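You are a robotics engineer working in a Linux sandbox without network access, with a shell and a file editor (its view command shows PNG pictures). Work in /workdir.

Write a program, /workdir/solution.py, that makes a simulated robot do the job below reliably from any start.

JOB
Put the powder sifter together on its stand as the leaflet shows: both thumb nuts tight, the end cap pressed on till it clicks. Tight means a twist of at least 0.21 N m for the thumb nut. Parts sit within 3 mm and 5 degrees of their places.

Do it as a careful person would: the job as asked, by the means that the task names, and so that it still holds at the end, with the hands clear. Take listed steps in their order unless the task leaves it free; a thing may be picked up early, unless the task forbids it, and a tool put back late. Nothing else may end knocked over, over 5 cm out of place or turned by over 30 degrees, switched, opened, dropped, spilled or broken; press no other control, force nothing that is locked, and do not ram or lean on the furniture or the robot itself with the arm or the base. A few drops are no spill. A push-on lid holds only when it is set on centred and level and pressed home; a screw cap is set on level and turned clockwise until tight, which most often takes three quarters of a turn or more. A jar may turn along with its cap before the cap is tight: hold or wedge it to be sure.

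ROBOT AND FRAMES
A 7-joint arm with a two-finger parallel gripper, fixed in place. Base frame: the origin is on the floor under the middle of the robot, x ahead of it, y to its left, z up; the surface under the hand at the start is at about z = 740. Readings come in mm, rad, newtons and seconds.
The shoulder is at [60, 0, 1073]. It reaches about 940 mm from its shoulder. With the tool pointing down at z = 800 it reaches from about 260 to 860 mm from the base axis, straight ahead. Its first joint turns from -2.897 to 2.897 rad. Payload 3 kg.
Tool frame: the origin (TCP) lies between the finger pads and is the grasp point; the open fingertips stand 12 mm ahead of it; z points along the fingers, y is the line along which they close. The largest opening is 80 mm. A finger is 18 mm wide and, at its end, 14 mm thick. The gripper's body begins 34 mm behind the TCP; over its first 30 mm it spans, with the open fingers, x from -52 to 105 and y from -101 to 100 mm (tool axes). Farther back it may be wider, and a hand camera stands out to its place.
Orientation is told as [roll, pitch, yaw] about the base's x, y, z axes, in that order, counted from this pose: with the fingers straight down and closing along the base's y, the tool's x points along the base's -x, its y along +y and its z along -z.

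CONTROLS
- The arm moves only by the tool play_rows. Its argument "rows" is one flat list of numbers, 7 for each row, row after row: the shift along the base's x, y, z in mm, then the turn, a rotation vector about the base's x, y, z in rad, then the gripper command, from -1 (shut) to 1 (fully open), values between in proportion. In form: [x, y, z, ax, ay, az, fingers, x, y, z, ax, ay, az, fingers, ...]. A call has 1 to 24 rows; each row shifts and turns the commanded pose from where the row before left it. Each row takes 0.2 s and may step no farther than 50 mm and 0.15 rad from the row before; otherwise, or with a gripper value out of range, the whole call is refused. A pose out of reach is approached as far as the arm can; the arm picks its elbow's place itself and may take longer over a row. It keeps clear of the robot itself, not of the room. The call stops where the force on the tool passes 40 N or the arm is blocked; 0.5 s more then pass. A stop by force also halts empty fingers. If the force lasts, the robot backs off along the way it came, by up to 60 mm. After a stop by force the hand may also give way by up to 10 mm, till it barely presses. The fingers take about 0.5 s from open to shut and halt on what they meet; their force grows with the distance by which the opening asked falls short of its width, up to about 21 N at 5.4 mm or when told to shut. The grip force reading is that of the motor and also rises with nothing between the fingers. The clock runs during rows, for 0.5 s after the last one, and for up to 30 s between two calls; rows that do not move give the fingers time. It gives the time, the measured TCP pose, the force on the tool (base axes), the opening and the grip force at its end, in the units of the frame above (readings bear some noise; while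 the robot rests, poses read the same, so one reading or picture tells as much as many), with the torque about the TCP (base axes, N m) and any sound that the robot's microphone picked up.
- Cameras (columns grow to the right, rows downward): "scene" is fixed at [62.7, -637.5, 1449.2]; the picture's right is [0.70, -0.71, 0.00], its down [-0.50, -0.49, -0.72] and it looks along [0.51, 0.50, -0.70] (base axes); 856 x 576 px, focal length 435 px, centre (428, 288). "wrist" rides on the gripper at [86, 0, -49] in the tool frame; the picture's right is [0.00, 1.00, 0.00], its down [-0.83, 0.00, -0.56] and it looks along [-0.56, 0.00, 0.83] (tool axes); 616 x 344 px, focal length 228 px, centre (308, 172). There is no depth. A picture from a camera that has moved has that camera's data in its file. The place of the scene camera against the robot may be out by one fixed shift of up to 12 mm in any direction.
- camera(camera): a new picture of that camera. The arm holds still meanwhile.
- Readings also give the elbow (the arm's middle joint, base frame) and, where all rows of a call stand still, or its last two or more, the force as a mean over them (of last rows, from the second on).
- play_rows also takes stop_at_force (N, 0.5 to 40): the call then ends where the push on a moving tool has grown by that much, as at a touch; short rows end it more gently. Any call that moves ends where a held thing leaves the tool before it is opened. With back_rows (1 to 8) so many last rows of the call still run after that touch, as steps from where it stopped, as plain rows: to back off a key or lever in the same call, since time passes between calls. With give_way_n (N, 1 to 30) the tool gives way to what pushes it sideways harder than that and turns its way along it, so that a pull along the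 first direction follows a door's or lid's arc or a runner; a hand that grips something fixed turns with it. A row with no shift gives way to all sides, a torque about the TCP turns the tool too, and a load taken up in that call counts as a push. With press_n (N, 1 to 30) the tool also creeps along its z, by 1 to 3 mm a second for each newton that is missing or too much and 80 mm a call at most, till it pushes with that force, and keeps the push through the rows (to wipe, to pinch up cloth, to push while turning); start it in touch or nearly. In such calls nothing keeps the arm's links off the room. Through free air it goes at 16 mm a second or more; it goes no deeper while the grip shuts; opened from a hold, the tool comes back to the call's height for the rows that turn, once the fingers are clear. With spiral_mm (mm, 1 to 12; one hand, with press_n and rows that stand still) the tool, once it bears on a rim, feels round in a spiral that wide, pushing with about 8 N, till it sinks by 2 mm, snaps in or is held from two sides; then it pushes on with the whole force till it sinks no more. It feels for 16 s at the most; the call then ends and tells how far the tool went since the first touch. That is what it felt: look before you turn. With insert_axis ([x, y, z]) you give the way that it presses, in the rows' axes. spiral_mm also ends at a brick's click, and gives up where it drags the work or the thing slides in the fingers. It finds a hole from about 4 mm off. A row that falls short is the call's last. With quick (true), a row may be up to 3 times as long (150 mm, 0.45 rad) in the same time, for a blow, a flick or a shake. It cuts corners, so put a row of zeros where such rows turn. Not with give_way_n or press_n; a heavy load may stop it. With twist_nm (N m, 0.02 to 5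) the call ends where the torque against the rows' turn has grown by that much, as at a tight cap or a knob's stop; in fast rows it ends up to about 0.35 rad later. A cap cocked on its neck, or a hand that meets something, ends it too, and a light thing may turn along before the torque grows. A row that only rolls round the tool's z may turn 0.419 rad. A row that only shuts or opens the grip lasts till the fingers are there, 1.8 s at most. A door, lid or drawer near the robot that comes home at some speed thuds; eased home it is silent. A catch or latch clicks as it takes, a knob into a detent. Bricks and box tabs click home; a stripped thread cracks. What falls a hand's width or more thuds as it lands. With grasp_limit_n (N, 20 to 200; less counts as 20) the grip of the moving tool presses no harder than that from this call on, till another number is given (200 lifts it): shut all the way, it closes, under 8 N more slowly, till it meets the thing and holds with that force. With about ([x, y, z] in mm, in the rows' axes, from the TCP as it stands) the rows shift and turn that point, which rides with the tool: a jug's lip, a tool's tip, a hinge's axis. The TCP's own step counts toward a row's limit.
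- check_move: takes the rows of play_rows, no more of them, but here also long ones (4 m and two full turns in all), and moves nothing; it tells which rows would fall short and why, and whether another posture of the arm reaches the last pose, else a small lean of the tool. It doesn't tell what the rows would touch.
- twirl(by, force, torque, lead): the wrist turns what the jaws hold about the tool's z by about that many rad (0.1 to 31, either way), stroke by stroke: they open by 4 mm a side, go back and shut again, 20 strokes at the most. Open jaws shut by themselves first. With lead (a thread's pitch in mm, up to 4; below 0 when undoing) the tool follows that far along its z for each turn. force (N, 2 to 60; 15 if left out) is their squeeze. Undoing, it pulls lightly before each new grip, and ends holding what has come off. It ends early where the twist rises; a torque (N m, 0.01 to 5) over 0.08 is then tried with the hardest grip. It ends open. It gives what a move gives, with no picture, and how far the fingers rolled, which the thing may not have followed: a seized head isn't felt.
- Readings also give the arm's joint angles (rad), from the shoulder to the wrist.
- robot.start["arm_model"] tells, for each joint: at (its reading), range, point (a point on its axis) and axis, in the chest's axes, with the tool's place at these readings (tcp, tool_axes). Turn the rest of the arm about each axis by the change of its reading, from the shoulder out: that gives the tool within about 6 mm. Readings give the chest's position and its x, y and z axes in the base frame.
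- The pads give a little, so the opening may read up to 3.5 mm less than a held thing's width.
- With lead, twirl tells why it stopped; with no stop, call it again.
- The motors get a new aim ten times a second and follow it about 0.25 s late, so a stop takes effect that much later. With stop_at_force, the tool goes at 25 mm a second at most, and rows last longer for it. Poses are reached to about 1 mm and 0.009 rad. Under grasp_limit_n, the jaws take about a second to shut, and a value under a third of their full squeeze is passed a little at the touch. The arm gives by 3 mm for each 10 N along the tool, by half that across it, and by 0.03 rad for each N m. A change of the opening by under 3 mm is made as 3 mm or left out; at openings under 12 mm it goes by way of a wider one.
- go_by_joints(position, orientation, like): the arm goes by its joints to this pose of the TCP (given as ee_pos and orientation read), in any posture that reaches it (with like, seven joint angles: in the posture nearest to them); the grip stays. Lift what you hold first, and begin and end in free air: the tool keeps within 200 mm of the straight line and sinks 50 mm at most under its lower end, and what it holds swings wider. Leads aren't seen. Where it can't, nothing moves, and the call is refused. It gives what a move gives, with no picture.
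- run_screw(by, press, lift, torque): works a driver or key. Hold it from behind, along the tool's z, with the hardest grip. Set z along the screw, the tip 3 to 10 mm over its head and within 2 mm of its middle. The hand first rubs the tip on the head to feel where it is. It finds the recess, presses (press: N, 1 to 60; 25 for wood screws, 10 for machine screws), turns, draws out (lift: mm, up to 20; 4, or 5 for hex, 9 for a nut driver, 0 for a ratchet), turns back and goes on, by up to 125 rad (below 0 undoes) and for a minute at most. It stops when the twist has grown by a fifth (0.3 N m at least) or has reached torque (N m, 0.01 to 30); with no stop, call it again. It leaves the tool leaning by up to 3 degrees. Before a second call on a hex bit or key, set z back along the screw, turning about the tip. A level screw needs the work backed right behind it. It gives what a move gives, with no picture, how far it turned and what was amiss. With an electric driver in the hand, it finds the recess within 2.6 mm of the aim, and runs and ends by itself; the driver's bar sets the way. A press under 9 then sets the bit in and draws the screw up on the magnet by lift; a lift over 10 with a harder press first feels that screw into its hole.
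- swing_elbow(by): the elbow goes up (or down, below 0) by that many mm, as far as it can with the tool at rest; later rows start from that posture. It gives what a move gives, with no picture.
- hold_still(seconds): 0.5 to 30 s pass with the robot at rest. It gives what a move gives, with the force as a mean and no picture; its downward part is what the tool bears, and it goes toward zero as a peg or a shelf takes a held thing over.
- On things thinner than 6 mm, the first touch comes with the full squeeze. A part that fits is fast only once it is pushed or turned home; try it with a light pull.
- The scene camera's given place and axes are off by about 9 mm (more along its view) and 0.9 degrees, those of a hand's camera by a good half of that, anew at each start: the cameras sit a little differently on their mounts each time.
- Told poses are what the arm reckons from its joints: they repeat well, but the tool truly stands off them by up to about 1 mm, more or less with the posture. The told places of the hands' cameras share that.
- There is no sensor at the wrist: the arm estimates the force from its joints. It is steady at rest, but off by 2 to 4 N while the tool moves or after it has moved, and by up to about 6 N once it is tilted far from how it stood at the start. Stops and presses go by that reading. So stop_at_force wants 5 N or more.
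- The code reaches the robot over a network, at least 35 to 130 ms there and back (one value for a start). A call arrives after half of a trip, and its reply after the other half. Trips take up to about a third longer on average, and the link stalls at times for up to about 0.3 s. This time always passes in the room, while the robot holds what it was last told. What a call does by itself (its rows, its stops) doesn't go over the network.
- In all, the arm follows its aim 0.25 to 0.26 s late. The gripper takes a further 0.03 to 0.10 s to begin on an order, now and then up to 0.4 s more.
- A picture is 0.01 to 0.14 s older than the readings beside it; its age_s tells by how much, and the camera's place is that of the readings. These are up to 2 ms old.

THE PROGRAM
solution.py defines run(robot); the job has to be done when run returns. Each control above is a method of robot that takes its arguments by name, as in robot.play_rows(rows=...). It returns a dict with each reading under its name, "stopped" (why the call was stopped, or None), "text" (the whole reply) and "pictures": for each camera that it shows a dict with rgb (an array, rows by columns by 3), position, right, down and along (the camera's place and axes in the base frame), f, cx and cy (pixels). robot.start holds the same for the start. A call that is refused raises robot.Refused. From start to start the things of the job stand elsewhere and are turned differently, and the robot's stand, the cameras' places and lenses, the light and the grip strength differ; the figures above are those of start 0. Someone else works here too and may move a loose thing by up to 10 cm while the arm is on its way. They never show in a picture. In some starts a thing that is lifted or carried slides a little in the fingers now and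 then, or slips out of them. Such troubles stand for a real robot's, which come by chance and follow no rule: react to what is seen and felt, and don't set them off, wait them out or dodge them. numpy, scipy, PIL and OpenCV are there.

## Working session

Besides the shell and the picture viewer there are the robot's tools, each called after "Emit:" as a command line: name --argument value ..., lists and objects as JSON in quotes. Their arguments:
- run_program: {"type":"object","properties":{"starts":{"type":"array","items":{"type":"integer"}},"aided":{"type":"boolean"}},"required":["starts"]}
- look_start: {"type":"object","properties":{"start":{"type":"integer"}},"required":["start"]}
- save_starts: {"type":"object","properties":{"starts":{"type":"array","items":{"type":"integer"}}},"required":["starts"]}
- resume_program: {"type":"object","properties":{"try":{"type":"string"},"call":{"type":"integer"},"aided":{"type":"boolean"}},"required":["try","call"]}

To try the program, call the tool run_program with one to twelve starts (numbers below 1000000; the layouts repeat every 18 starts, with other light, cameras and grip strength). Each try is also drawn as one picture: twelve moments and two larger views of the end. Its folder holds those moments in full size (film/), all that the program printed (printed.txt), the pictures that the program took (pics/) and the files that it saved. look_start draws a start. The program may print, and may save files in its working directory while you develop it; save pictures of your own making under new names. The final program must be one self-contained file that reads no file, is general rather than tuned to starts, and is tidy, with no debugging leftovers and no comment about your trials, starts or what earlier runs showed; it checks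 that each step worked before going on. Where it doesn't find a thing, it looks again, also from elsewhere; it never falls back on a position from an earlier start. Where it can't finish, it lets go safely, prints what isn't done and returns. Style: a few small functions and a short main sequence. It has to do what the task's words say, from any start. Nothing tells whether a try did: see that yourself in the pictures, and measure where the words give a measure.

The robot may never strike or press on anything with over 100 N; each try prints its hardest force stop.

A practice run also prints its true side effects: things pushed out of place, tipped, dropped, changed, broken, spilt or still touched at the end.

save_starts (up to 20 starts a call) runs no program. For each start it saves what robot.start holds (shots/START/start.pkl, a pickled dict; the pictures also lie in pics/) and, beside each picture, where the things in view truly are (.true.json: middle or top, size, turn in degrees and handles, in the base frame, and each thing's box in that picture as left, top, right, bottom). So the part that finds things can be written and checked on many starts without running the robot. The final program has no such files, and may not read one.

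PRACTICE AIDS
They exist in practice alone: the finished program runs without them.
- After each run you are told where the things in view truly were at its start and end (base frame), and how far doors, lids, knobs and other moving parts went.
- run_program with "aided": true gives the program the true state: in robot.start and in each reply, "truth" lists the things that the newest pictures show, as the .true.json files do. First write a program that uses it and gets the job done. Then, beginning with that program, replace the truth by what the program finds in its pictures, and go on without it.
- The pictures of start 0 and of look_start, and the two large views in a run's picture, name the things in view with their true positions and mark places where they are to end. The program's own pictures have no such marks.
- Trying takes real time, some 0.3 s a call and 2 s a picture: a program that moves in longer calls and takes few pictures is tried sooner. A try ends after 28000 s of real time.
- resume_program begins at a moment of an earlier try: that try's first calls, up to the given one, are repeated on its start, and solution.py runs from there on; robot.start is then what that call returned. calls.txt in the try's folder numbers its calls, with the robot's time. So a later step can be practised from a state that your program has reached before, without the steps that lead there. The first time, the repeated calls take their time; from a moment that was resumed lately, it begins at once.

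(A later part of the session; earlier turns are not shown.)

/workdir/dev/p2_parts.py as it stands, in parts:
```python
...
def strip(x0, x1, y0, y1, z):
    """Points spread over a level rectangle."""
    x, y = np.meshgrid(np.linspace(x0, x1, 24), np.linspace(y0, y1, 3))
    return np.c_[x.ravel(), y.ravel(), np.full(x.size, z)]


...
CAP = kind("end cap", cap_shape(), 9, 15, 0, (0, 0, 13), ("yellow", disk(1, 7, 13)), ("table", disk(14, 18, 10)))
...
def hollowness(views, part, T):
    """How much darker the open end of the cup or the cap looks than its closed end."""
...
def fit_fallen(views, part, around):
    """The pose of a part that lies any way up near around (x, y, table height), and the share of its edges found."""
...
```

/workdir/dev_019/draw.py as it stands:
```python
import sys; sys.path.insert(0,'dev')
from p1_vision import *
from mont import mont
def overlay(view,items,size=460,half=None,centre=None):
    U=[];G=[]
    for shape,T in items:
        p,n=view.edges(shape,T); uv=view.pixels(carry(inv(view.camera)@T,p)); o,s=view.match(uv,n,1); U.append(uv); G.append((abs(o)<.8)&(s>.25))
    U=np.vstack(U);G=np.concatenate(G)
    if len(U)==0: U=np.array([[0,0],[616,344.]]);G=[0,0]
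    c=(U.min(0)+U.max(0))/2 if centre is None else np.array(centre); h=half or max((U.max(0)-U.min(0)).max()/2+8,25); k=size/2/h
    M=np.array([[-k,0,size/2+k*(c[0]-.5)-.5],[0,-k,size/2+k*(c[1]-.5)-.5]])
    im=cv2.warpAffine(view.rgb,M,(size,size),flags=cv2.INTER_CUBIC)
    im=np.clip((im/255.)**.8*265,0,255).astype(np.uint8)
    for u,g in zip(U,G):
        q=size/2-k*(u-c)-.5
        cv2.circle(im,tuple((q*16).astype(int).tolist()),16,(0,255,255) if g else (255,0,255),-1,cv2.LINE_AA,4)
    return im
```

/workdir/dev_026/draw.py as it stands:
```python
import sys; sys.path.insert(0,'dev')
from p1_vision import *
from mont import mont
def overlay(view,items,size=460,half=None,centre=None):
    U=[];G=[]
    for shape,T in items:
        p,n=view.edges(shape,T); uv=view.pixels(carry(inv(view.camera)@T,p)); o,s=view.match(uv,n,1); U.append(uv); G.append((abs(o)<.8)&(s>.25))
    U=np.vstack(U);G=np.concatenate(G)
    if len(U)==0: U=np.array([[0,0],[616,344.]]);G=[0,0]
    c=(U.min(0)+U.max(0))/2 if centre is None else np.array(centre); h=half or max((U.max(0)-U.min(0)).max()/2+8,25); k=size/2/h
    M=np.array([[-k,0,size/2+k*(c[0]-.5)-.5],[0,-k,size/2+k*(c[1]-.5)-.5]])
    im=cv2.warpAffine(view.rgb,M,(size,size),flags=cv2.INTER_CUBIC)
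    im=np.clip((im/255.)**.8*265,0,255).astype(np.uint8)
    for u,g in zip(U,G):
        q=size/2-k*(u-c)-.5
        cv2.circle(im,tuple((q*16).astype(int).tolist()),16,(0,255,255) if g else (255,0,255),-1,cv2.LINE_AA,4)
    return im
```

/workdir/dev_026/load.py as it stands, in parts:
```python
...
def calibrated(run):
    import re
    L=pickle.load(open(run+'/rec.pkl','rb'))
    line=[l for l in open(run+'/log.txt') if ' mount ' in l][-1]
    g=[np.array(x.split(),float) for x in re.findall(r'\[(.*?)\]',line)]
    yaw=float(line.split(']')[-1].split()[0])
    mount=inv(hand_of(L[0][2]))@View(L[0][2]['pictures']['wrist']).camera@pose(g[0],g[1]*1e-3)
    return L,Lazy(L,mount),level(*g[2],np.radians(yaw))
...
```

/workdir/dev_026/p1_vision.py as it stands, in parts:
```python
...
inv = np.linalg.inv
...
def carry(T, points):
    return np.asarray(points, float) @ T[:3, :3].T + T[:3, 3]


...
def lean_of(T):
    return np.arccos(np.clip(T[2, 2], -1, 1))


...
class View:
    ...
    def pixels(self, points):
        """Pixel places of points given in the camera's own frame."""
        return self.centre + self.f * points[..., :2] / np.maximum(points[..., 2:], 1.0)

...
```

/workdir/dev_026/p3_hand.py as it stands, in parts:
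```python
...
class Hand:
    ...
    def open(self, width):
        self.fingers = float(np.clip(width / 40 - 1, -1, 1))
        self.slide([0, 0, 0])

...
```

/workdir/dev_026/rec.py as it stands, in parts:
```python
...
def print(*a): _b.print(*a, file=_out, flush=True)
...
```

```bash
cd /workdir; grep -v "held\|drift\|true-est\|lifts\|base \|elbow" runs/027_start140/log.txt | tail -32 | cut -c1-250; cat > /tmp/t3.py <<'E'
exec(open('/workdir/dev/load.py').read())
ims=[]
for run,c,part,at in (('runs/027_start148',423,CAP,(616,622)),('runs/027_start141',457,CAP,(174,823)),('runs/027_start135',399,CAP,(486,291)),('runs/027_start135',424,CAP,(504,324))):
    L,D,stand=calibrated(run)
    V=[D[i] for i in [i for i in range(c+1) if L[i][0]=='camera'][-3:]]
    T,sh=fit_fallen(V,part,np.r_[at,740]); print(T[:3,3],np.degrees(lean_of(T)),sh,hollowness(V,part,T))
    ims+= [overlay(v,[],size=230,centre=v.pixels(carry(inv(v.camera)@T,(0,0,7))),half=25) if 0 else overlay(v,[(part.shape,T)],size=230) for v in V]
n=len(ims); ims+= [ims[0]*0]*(-n%6)
top=np.vstack([np.hstack(ims[i:i+6]) for i in range(0,len(ims),6)])
rows=[]
for run,cs in (('runs/027_start135',(0,189)),):
    L,D,stand=calibrated(run)
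    lines=[l for l in open(run+'/log.txt') if 'approach' in l]
    for l in lines: print(l.strip())
cv2.imwrite('/tmp/a.png',top[...,::-1])
E
python3 /tmp/t3.py
```

```text
 79   approach [-0.2 0.7 0.3] [63.5 558.2 740.4] 0.91
 84   seating 0.30 [23.5 43.4 47.3 20.7 65.7 99.0] 0.81
 90   lowered [0.0 0.3 17.5] [0.1 -0.4 -0.6] [1.1 -2.6 -0.4] stopped in row 13: the force on the tool changed b
 94   rests [-0.1 -0.1 -0.1] 0.00 0.87
 94 sieve disc
 94   grip 36.34 [0.0 0.0 30.0] gaps [26.2 40.2 66.2 56.2 78.3 99.0] twist 0.43 lean 0.00 stretch 365.70
 99   approach [-0.8 0.1 0.0] [419.2 254.8 740.2] 0.87
105   seating 32.77 [15.0 4.3 24.4 24.4 58.5 99.0] 0.33
114   lowered [-0.1 -0.1 43.6] [-0.2 0.2 -0.1] [-0.1 0.4 1.8] stopped in row 24: the force on the tool changed b
118   rests [-0.1 -0.4 0.3] 0.00 0.89
118 sifter paddle
118   grip 0.29 [-0.0 -0.0 51.5] gaps [59.7 73.7 87.3 81.0 85.1 70.9] twist 0.76 lean 0.00 stretch 449.67
123   approach [0.4 -0.2 -0.2] [442.8 371.6 752.0] 0.89
130   seating 0.07 [9.5 26.0 34.3 37.6 85.8 99.0] 0.34
132   EMPTY 6.00 [255.3 566.2 967.1] None
132 TROUBLE the sifter paddle is not in the fingers
155 survey 9 bar[573. 403.]0.98 crank[426. 524.]0.89 cap[360. 435.]0.87 nut[239. 451.]0.75 nut[177. 491.]0.56
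155   strays sifter paddle
155 TROUBLE the sifter paddle is not to be seen
176 survey 9 bar[573. 403.]0.96 crank[426. 523.]0.88 cap[361. 436.]0.84 nut[238. 450.]0.72 nut[177. 493.]0.57
176   strays sifter paddle
176 TROUBLE the sifter paddle is not to be seen
198 survey 9 bar[573. 403.]0.96 crank[427. 523.]0.88 cap[360. 436.]0.82 nut[238. 450.]0.76 nut[178. 493.]0.59
198   strays sifter paddle
198 TROUBLE the sifter paddle is not to be seen
220 survey 9 bar[573. 403.]0.95 crank[427. 523.]0.88 cap[361. 436.]0.83 nut[238. 451.]0.74 nut[178. 493.]0.59
220   strays sifter paddle
220 TROUBLE the sifter paddle is not to be seen
241 survey 9 bar[573. 403.]0.97 crank[426. 522.]0.87 cap[360. 435.]0.82 nut[239. 450.]0.76 nut[178. 493.]0.58
241   strays sifter paddle
241 TROUBLE the sifter paddle is not to be seen
Stopped: the sifter paddle is not to be seen. Not done: sifter paddle, bridge bar, thumb nut, thumb nut, sifter crank, end cap.
[616.33363168 622.12896413 753.13191219] 179.39958092920494 0.9536585365853658 0.3992027257614634
[174.1497192  822.77623487 740.24627574] 0.29493691672829475 0.9387254901960784 0.7545247439998
[484.11668557 298.66518661 748.86459978] 88.95649133454643 0.8893905191873589 0.44911671851309126
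[503.94686887 323.80362542 740.40700696] 0.23677030823789363 0.9439024390243902 0.779772912498176
38   approach [0.3 -0.2 0.5] [75.3 576.3 740.7] 0.78
61   approach [-0.4 0.6 0.2] [179.7 773.4 740.3] 0.91
80   approach [-0.1 -0.4 0.1] [-2.8 688.3 740.1] 0.93
102   approach [0.5 0.5 -0.1] [465.3 490.8 740.0] 0.93
124   approach [-0.2 1.9 -0.2] [425.5 132.9 751.9] 0.94
143   approach [0.1 -0.2 0.0] [667.9 243.5 740.2] 1.00
193   approach [-0.2 -0.0 -0.1] [140.3 590.6 740.4] 1.00
215   approach [0.4 -0.7 -0.2] [95.1 484.7 740.1] 0.58
306   approach [0.0 0.3 -0.2] [332.9 675.0 740.0] 0.59
325   approach [-0.0 -0.2 0.3] [122.5 660.8 740.5] 0.52
346   approach [-0.3 0.1 0.9] [418.1 605.9 740.8] 0.94
370   approach [0.8 0.8 -0.2] [507.3 395.3 739.9] 0.97
428   approach [0.2 0.4 -0.5] [504.1 324.2 739.9] 0.98
```

View /tmp/a.png

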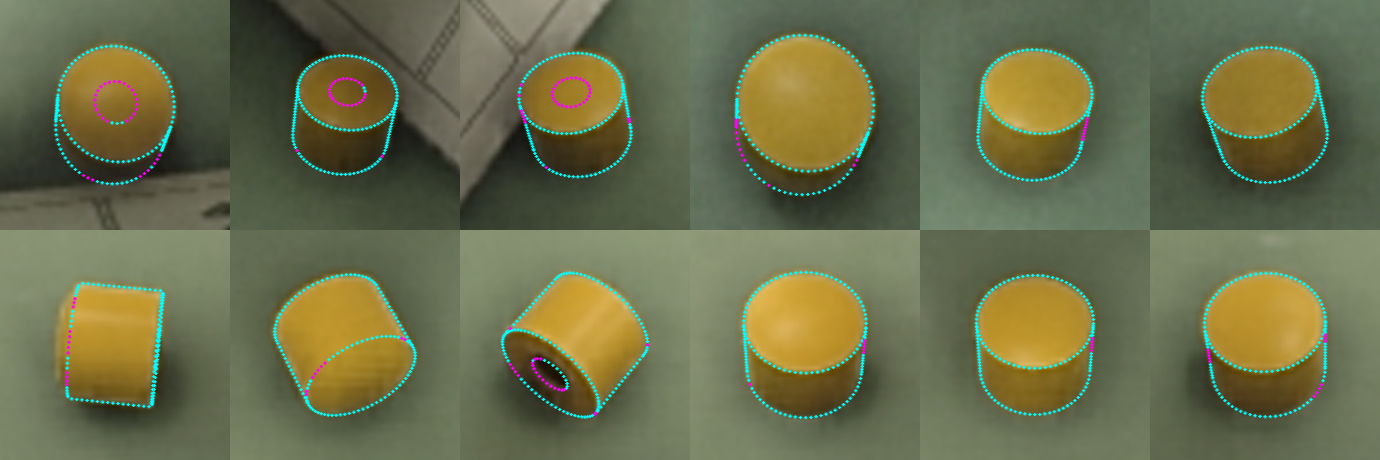

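```bash
cd /workdir; grep -H "EMPTY\|left the tool\|SUNK\|SLID" runs/0{1[3-9],2}*/log.txt | grep -v "end cap is not" | awk -F: '{print}' | cut -c6-170 | grep -v "TROUBLE the arm was stopped on its way (dropped" | head -120
```

```text
013_start53/log.txt: 43   held [0.0 0.0 -0.0] [0.0 -0.0 0.0] [0.2 0.0 0.4] [-0.1 -0.9 -0.0] 0.61 0.75 54.30 SLID
013_start53/log.txt:133   held [-0.1 -0.0 0.0] [-0.0 0.0 -0.2] [0.3 0.0 0.4] [0.1 0.8 -0.5] 0.71 0.81 9.20 SLID
013_start53/log.txt:154   held [0.3 -0.0 -0.2] [0.0 0.0 -0.1] [1.2 -0.1 -0.8] [-0.0 -0.2 -0.1] 0.69 0.81 23.20 SLID
013_start53/log.txt:176   held [0.3 -0.0 -0.2] [0.0 0.1 -0.0] [0.9 -0.1 -0.5] [-0.0 0.9 -0.1] 0.61 0.72 27.60 SLID
013_start53/log.txt:244   held [0.5 -0.1 0.1] [-0.0 -0.0 -0.0] [6.6 -0.2 -2.6] [-0.0 -0.6 -0.2] 0.33 0.57 28.20 SLID
013_start53/log.txt:246   held [-0.3 0.0 0.1] [0.0 0.0 0.0] [-3.4 0.1 1.9] [0.0 1.8 0.0] 0.59 0.70 28.20 SLID
013_start53/log.txt:333   held [-0.5 0.1 0.0] [-0.0 -0.0 -0.0] [-1.7 0.0 0.8] [-0.0 -2.0 -0.0] 0.69 0.94 16.30 SLID
013_start53/log.txt:335   held [-0.1 -0.1 0.1] [-0.0 0.0 0.0] [2.0 -0.0 -1.7] [0.0 3.4 -0.0] 0.76 0.90 16.30 SLID
013_start54/log.txt: 55   EMPTY 0.00 [810.1 -155.5 789.8] stopped in row 4: the held thing left the tool; the commanded pose is now the measured one
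013_start54/log.txt:108   held [-0.2 1.2 -0.2] [0.1 -0.1 -0.1] [-0.0 1.1 -0.4] [0.2 0.0 -0.0] 0.72 0.87 3.40 SLID
013_start54/log.txt:194   held [0.6 -0.1 -0.0] [0.0 0.0 0.0] [1.6 -0.1 -0.5] [0.0 1.2 -0.0] 0.46 0.60 27.70 SLID
013_start54/log.txt:198   held [-0.9 -0.3 -0.0] [-0.0 -0.0 -0.0] [1.0 0.2 -3.2] [-0.0 0.9 0.1] 0.11 0.74 27.40 SLID
013_start54/log.txt:245   held [0.2 0.2 -0.1] [0.0 0.1 -0.1] [1.4 0.1 -1.1] [0.0 1.2 -0.1] 0.62 0.83 27.70 SLID
013_start54/log.txt:294   held [0.1 0.1 -0.1] [0.0 -0.0 0.2] [1.0 0.1 -1.7] [-0.3 0.7 0.2] 0.71 0.89 21.30 SLID
013_start54/log.txt:315   held [-0.1 -0.0 0.1] [0.0 0.0 0.0] [1.3 -0.1 -1.2] [0.0 2.2 -0.0] 0.74 0.96 17.10 SLID
014_start55/log.txt: 28   held [0.7 -0.0 -0.1] [-0.1 -0.0 0.0] [1.3 -0.1 -0.1] [-0.0 0.6 0.0] 0.36 0.55 53.60 SLID
014_start55/log.txt:115   held [0.1 0.0 -0.1] [-0.1 -0.1 0.4] [0.2 0.0 -0.3] [-0.0 -0.7 0.3] 0.64 0.76 9.40 SLID
014_start55/log.txt:328   held [0.1 -0.2 0.0] [-0.0 -0.0 0.3] [0.1 -0.1 0.9] [-0.0 -0.1 0.4] 0.54 0.80 15.00 SLID
014_start55/log.txt:342   held [-0.2 -0.0 -0.1] [-0.0 0.0 0.0] [0.2 -0.1 -0.6] [0.0 0.3 -0.0] 0.71 0.91 16.80 SLID
014_start56/log.txt: 58   held [-0.4 0.4 -0.3] [0.0 -0.1 -0.1] [-0.0 0.3 -0.4] [-0.1 -0.2 -0.4] 0.74 0.89 10.10 SLID
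014_start57/log.txt: 80   held [0.0 1.0 0.0] [0.1 -0.1 0.1] [0.1 1.0 -0.1] [0.2 -0.1 0.2] 0.77 0.91 3.30 SLID
014_start57/log.txt:243   held [0.3 0.2 -0.1] [-0.1 -0.1 0.3] [0.6 0.3 -1.0] [-0.1 -0.5 -0.2] 0.73 0.90 14.90 SLID
014_start58/log.txt: 40   held [-0.0 -0.0 -0.3] [0.0 0.1 0.0] [-0.2 -0.0 -0.8] [-0.1 -0.1 -0.0] 0.39 0.60 54.70 SLID
014_start58/log.txt: 61   held [-0.3 0.4 -0.4] [0.3 -0.0 -0.4] [0.8 0.2 -1.0] [0.1 -0.3 -1.6] 0.68 0.89 10.40 SLID
014_start58/log.txt: 86   held [-0.0 0.7 0.1] [-0.0 -0.2 -0.1] [0.0 0.7 -0.1] [0.3 0.1 0.0] 0.72 0.87 3.20 SLID
014_start59/log.txt: 40 TROUBLE the arm was stopped on its way (stopped in row 12: the held thing left the tool; the commanded pose is now the measured one)
014_start59/log.txt:172   held [-0.0 -0.2 -0.4] [-0.0 -0.2 0.1] [-0.0 -0.3 -1.1] [-0.0 0.2 -0.0] 0.60 0.78 23.20 SLID
014_start59/log.txt:289   held [0.0 0.2 -0.0] [0.0 -0.0 0.1] [-0.0 -0.3 -2.9] [-0.0 -0.7 -0.2] 0.18 0.81 23.60 SLID
014_start59/log.txt:425   held [0.0 -0.2 -0.4] [-0.0 -0.1 0.2] [0.0 -0.3 -1.1] [-0.0 0.2 0.1] 0.61 0.79 23.60 SLID
014_start59/log.txt:533   held [-0.0 -0.1 -0.5] [-0.0 -0.2 -0.0] [0.0 -0.3 -1.4] [-0.0 0.2 -0.2] 0.55 0.76 23.60 SLID
014_start59/log.txt:647   held [0.0 -0.2 -0.4] [-0.0 -0.1 0.0] [-0.0 -0.3 -1.0] [-0.0 0.2 -0.0] 0.69 0.80 23.60 SLID
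014_start60/log.txt: 48   held [-0.8 -0.2 -0.3] [-0.1 -0.0 -0.5] [-0.4 -0.2 -0.5] [-0.0 -0.1 -0.0] 0.80 0.93 10.40 SLID
014_start60/log.txt: 69   held [0.0 1.0 0.2] [0.0 -0.2 0.1] [0.1 0.9 0.1] [0.3 -0.2 0.3] 0.72 0.93 3.30 SLID
015_start61/log.txt: 84   held [-0.0 1.2 0.2] [0.1 -0.2 -0.1] [0.0 1.1 -0.1] [0.4 -0.0 0.0] 0.70 0.91 3.50 SLID
015_start62/log.txt: 61   held [-0.3 0.3 0.0] [-0.1 0.0 0.1] [-0.2 0.3 -1.5] [0.0 -0.1 0.1] 0.13 0.64 10.20 SLID
015_start62/log.txt: 76   held [-0.3 0.1 0.1] [-0.7 -0.1 -0.7] [-0.2 0.1 0.2] [-0.8 -0.1 -0.9] 0.49 0.66 10.20 SLID
015_start62/log.txt: 89   held [-0.9 0.2 -0.3] [0.2 -0.1 0.4] [-0.6 0.0 -0.5] [0.2 -0.7 -0.4] 0.49 0.67 10.50 SLID
015_start62/log.txt:118   held [0.4 -0.1 0.2] [-0.0 0.2 -0.1] [-0.4 0.1 0.3] [-0.1 1.1 1.3] 0.47 0.76 10.50 SLID
015_start62/log.txt:120   held [-0.3 0.2 -0.1] [0.2 -0.0 0.1] [0.3 -0.3 -1.8] [0.6 -1.4 -0.1] 0.22 0.59 10.50 SLID
015_start62/log.txt:126   held [0.2 -0.1 0.0] [-0.0 -0.0 -0.0] [-0.5 0.2 1.7] [-0.3 0.2 1.7] 0.10 0.78 10.20 SLID
015_start62/log.txt:187   held [-0.0 1.0 0.1] [0.1 -0.1 -0.0] [0.1 0.9 -0.2] [0.3 0.1 0.3] 0.64 0.92 3.40 SLID
015_start62/log.txt:293   held [-0.2 0.2 -0.1] [0.0 -0.0 0.0] [0.1 0.4 -0.5] [0.0 -0.0 0.0] 0.47 0.63 27.50 SLID
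015_start62/log.txt:296   held [-0.5 -0.1 -0.2] [0.0 -0.0 0.0] [0.2 -0.3 -1.4] [0.0 0.1 0.0] 0.26 0.64 27.50 SLID
015_start62/log.txt:315   held [0.0 -0.3 -0.1] [-0.0 -0.0 -0.2] [0.7 -0.1 -1.2] [0.0 0.3 -0.1] 0.51 0.80 21.10 SLID
015_start62/log.txt:335   held [-0.1 0.1 -0.1] [-0.0 0.0 0.0] [0.3 0.2 -0.5] [0.0 0.3 0.0] 0.59 0.87 16.30 SLID
015_start62/log.txt:337   held [-0.4 -0.3 -0.2] [0.0 0.0 0.0] [-0.1 -0.1 -1.1] [-0.0 -0.0 0.0] 0.43 0.56 16.30 SLID
015_start63/log.txt: 72   held [-0.1 1.1 0.2] [-0.0 0.1 -0.4] [-0.1 1.0 -0.1] [0.2 -0.2 -0.4] 0.63 0.93 3.40 SLID
015_start63/log.txt:163   held [-0.6 -0.0 -0.4] [0.0 0.0 0.0] [-0.1 -0.0 -0.9] [0.0 -0.0 -0.0] 0.41 0.57 27.50 SLID
015_start63/log.txt:202   held [0.1 0.0 0.1] [0.1 0.0 -0.0] [-0.1 0.0 0.6] [0.1 -0.3 -0.1] 0.80 0.94 21.20 SLID
015_start64/log.txt: 40   held [-0.1 0.2 -0.2] [-0.3 0.0 -0.0] [3.8 0.3 -10.4] [-0.1 1.1 -0.2] 0.15 0.25 10.30 SLID
015_start64/log.txt: 44   held [-0.3 -0.1 -0.1] [0.0 0.0 0.2] [-6.6 0.7 13.2] [-0.2 6.8 -1.2] 0.10 0.24 10.30 SLID
015_start64/log.txt: 58   held [0.2 -0.2 0.1] [0.0 0.0 -0.0] [0.4 -1.3 1.6] [0.3 0.1 0.2] 0.13 0.58 10.20 SLID
015_start65/log.txt: 80   held [-0.2 0.9 0.1] [0.1 -0.2 -0.6] [-0.1 0.8 -0.3] [0.4 0.0 -0.3] 0.69 0.86 3.60 SLID
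015_start65/log.txt:143   held [-0.2 0.1 -0.1] [-0.0 -0.0 0.1] [-0.1 -0.0 -0.6] [-0.0 0.2 0.0] 0.77 0.87 23.80 SLID
015_start65/log.txt:218   held [-0.3 -0.1 -0.2] [-0.0 -0.0 -0.0] [0.2 -0.0 -0.7] [-0.0 0.2 -0.0] 0.63 0.79 16.80 SLID
015_start66/log.txt: 57   held [-0.2 0.4 -0.4] [0.1 0.1 0.1] [0.1 0.3 -0.9] [0.1 -0.2 0.3] 0.63 0.82 10.30 SLID
015_start66/log.txt: 64   held [-0.4 -0.1 -0.2] [0.3 0.0 0.1] [-1.3 -0.1 -1.1] [-0.3 -0.6 0.5] 0.48 0.74 10.10 SLID
015_start66/log.txt: 76   held [0.0 1.1 0.1] [0.2 -0.0 0.2] [0.0 1.1 0.2] [0.3 -0.1 0.2] 0.83 0.93 3.30 SLID
015_start66/log.txt: 77 TROUBLE the arm was stopped on its way (stopped in row 12: the held thing left the tool; the commanded pose is now the measured one)
015_start66/log.txt:<run_path>.Trouble: the arm was stopped on its way (stopped in row 12: the held thing left the tool; the commanded pose is now the measured one)
015_start67/log.txt: 39   held [0.0 0.3 -0.2] [-0.1 -0.1 -0.0] [0.1 0.4 -0.6] [-0.1 -0.5 -0.0] 0.48 0.66 54.50 SLID
015_start67/log.txt: 81   held [0.0 -0.2 -0.1] [0.3 0.1 0.2] [-0.1 1.2 -0.5] [-0.0 -0.1 -0.2] 0.25 0.77 3.50 SLID
015_start67/log.txt: 83   held [-0.0 0.1 0.1] [-0.1 -0.0 -0.1] [-0.0 0.1 -8.8] [0.3 -0.0 -0.0] 0.23 0.83 3.20 SLID
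015_start67/log.txt:150   held [0.2 -0.1 -0.2] [-0.0 -0.1 -0.3] [0.4 0.3 -1.8] [-0.0 0.1 0.0] 0.54 0.80 23.80 SLID
015_start67/log.txt:211 TROUBLE the arm was stopped on its way (stopped in row 4: the held thing left the tool; the commanded pose is now the measured one)
015_start67/log.txt:<run_path>.Trouble: the arm was stopped on its way (stopped in row 4: the held thing left the tool; the commanded pose is now the measured one)
015_start68/log.txt: 31   held [-0.1 0.2 -0.3] [-0.0 -0.1 -0.0] [-0.0 0.2 -0.3] [-0.0 -0.3 0.0] 0.71 0.82 54.70 SLID
015_start68/log.txt: 86   held [-0.0 0.2 -0.0] [0.1 -0.1 -0.1] [-0.0 1.1 -0.3] [0.2 -0.1 -0.1] 0.27 0.93 3.40 SLID
015_start68/log.txt:211   held [0.2 0.5 0.1] [0.0 -0.0 -0.5] [-0.3 0.5 0.8] [-0.0 0.2 -0.3] 0.81 0.97 15.00 SLID
015_start69/log.txt: 60   held [-0.0 0.3 -0.0] [0.0 0.1 0.0] [-0.2 0.3 -0.5] [-0.0 -0.1 0.0] 0.62 0.79 54.70 SLID
015_start69/log.txt: 79   held [-0.1 -0.2 0.1] [0.5 0.2 -0.1] [-0.2 -0.2 0.2] [1.1 0.2 -0.0] 0.50 0.91 10.60 SLID
015_start69/log.txt: 91   held [-0.0 -0.0 -0.0] [0.0 -0.0 -0.1] [-0.0 1.1 -0.1] [0.3 -0.1 -0.0] 0.47 0.91 3.40 SLID
015_start69/log.txt:135   held [0.0 -0.1 0.0] [-0.2 0.0 -0.4] [-0.0 -0.0 0.9] [-0.3 0.1 1.2] 0.57 0.74 9.10 SLID
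015_start69/log.txt:224   held [-0.2 0.5 -0.1] [0.0 0.0 0.3] [0.0 0.4 -0.8] [0.1 -0.1 -0.0] 0.81 0.94 15.20 SLID
015_start70/log.txt: 39   held [0.1 0.2 -0.0] [0.2 0.1 0.0] [-0.6 0.5 -0.3] [0.0 -0.3 0.0] 0.44 0.70 54.20 SLID
015_start70/log.txt: 62   held [-0.8 0.6 -0.1] [0.0 0.0 0.4] [-0.1 0.7 -0.3] [-0.1 -0.2 -0.8] 0.55 0.80 10.40 SLID
015_start70/log.txt: 67   held [-0.0 0.2 0.2] [-0.1 0.2 0.2] [-0.1 0.2 0.7] [-0.8 -0.3 -0.1] 0.47 0.73 10.70 SLID
015_start70/log.txt: 82   held [0.0 0.1 -0.3] [0.1 -0.2 0.1] [0.1 -0.0 -0.8] [-0.3 -0.3 0.2] 0.52 0.65 3.50 SLID
015_start70/log.txt:141 TROUBLE the arm was stopped on its way (stopped in row 6: the held thing left the tool; the commanded pose is now the measured one)
015_start70/log.txt:<run_path>.Trouble: the arm was stopped on its way (stopped in row 6: the held thing left the tool; the commanded pose is now the measured one)
015_start71/log.txt: 59   held [-0.3 -0.5 -0.3] [-0.1 0.1 -0.1] [0.2 -0.4 -0.4] [0.0 0.1 0.5] 0.78 0.90 10.50 SLID
015_start71/log.txt: 80   held [-0.1 0.7 -0.1] [0.2 -0.1 -0.2] [-0.0 0.6 -0.2] [0.2 -0.1 -0.2] 0.80 0.90 3.40 SLID
015_start72/log.txt: 57 TROUBLE the arm was stopped on its way (stopped in row 6: the held thing left the tool; the commanded pose is now the measured one)
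015_start72/log.txt:<run_path>.Trouble: the arm was stopped on its way (stopped in row 6: the held thing left the tool; the commanded pose is now the measured one)
016_start73/log.txt: 48   held [-0.4 0.2 -0.3] [0.3 0.1 0.4] [-0.6 0.2 -0.9] [0.2 0.3 1.5] 0.50 0.62 10.10 SLID
016_start73/log.txt: 60   held [0.0 0.9 -0.0] [-0.0 -0.1 -0.0] [0.1 0.8 -0.5] [0.3 -0.1 0.5] 0.61 0.93 3.10 SLID
016_start73/log.txt:108   held [-0.5 -0.1 -0.7] [-0.0 0.2 -0.1] [0.4 -0.1 -1.5] [-0.0 -0.1 -0.1] 0.83 1.00 23.40 SLID
016_start75/log.txt: 29   held [0.3 0.1 0.0] [0.0 0.0 0.0] [0.1 0.1 -0.4] [-0.0 -0.9 -0.0] 0.54 0.81 54.20 SLID
016_start75/log.txt:171   held [0.1 0.2 0.0] [0.0 0.0 0.0] [0.2 0.3 -0.1] [0.0 0.3 0.0] 0.72 0.83 16.70 SLID
016_start77/log.txt:114   EMPTY 0.00 [73.7 752.4 794.6] stopped in row 4: the held thing left the tool; the commanded pose is now the measured one
016_start79/log.txt: 67   held [0.0 1.0 0.1] [0.1 0.1 0.1] [0.1 0.9 -0.1] [0.2 0.2 0.2] 0.66 0.93 3.50 SLID
016_start79/log.txt:151   held [0.4 -0.3 0.1] [-0.0 -0.0 -0.4] [0.0 -0.2 1.0] [-0.0 0.2 -0.1] 0.75 0.91 15.40 SLID
016_start80/log.txt: 80   held [-0.1 1.0 0.0] [-0.1 -0.2 -0.5] [-0.1 1.2 -0.1] [0.3 -0.1 -0.2] 0.48 0.93 3.40 SLID
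016_start82/log.txt: 53   held [-0.0 0.1 -0.1] [-0.1 -0.0 -0.0] [0.7 -0.4 -2.6] [-0.1 -1.8 1.0] 0.16 0.35 10.40 SLID
016_start82/log.txt: 66   held [-0.0 0.2 0.0] [-0.0 -0.1 -0.1] [0.5 1.0 0.4] [0.3 0.1 0.7] 0.34 0.68 3.50 SLID
016_start82/log.txt:101   held [-0.0 0.0 0.0] [0.1 0.0 0.3] [0.0 0.0 -6.2] [-0.0 0.3 1.6] 0.23 0.88 9.00 SLID
017_start85/log.txt:294   held [0.1 0.8 0.2] [-0.1 -0.1 0.4] [0.2 0.8 0.1] [0.3 -0.1 0.6] 0.62 0.87 3.40 SLID
020_start87/log.txt: 95   held [-0.2 1.1 -0.0 0.1] [0.2 -0.1 -0.9 -0.0] 0.41 0.86 SUNK
020_start87/log.txt:141   held [-0.1 1.2 0.0 0.2] [0.3 -0.1 -0.4 0.0] 0.75 0.91 SUNK
020_start87/log.txt:370   held [0.1 0.2 -0.0 -0.9] [0.0 0.1 -0.0 0.0] 0.38 0.60 SUNK
020_start87/log.txt:414   held [-0.0 0.4 0.0 0.6] [-0.0 0.2 -0.2 -0.0] 0.85 0.97 SUNK
020_start87/log.txt:438   held [0.0 0.3 0.0 -0.1] [0.0 0.3 0.0 0.0] 0.79 0.92 SUNK
020_start89/log.txt: 90   held [0.7 -0.5 0.3 0.3] [0.1 0.3 -0.9 -0.0] 0.45 0.60 SUNK
020_start89/log.txt:148   held [-0.3 -0.6 0.0 0.7] [1.0 -0.0 -0.4 -0.0] 0.43 0.84 SUNK
020_start89/log.txt:208   held [0.0 0.9 -0.0 -0.8] [0.2 -0.1 0.1 -0.0] 0.29 0.92 SUNK
020_start90/log.txt: 34   held [0.1 -0.0 -0.0 -0.4] [-0.1 -0.6 -0.0 -0.0] 0.55 0.73 SUNK
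020_start90/log.txt:115   held [-0.4 1.0 -0.1 -0.9] [-0.2 -0.3 -0.4 0.0] 0.72 0.93 SUNK
020_start90/log.txt:136   held [0.6 0.9 -0.0 -0.2] [0.1 -0.1 0.1 0.0] 0.68 0.95 SLID
021_start91/log.txt:156   held [1.2 -0.7 0.0 -0.0] [1.0 1.8 -0.1 -0.0] 0.55 0.68 SLID
021_start91/log.txt:198   held [0.9 0.3 -0.0 -0.6] [-0.0 -0.3 0.3 1.0] 0.74 0.91 SLID
021_start91/log.txt:217   held [0.0 1.0 -0.0 0.1] [0.2 -0.1 0.1 -0.0] 0.80 0.93 SUNK
021_start91/log.txt:333   held [-0.4 0.2 0.0 0.6] [0.1 0.5 -0.3 -2.5] 0.68 0.83 SLID
021_start91/log.txt:415   held [0.1 0.1 -0.0 -2.1] [0.0 -0.4 -0.0 -0.0] 0.35 0.92 SUNK
021_start91/log.txt:454   EMPTY 0.00 [268.0 391.6 791.5] stopped in row 4: the held thing left the tool; the commanded pose is now the measured one
021_start92/log.txt: 40   held [-0.5 -0.2 -0.0 0.1] [0.0 -0.8 -0.0 -0.0] 0.42 0.62 SUNK
021_start93/log.txt: 83   held [0.9 -0.3 -0.0 -1.1] [-0.1 -0.0 0.0 2.2] 0.39 0.86 SLID
021_start93/log.txt:105   held [0.2 0.8 -0.0 0.1] [0.3 -0.0 0.8 0.0] 0.56 0.92 SUNK
021_start93/log.txt:159   EMPTY 0.00 [163.1 465.5 804.9] stopped in row 4: the held thing left the tool; the commanded pose is now the measured one
021_start93/log.txt:252   EMPTY 0.00 [111.3 595.6 796.9] None
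021_start93/log.txt:388   held [0.1 -0.0 -0.0 -9.3] [-0.0 0.3 -0.0 -0.0] 0.18 0.57 SUNK
```

```bash
cd /workdir; cat > /tmp/t4.py <<'E'
exec(open('/workdir/dev/load.py').read())
rows=[]
for run,cs in (('runs/027_start135',(143,193)),('runs/027_start148',(141,195))):
    L,D,stand=calibrated(run)
    for c in cs:
        v=D[max(i for i in range(c+1) if L[i][0]=='camera')]
        rows.append(cv2.resize(v.rgb[::-1,::-1][:, 120:500],None,fx=1.8,fy=1.8,interpolation=cv2.INTER_CUBIC))
cv2.imwrite('/tmp/a.png',np.vstack([np.hstack(rows[:2]),np.hstack(rows[2:])])[...,::-1])
E
python3 /tmp/t4.py
```

```text
(no output)
```

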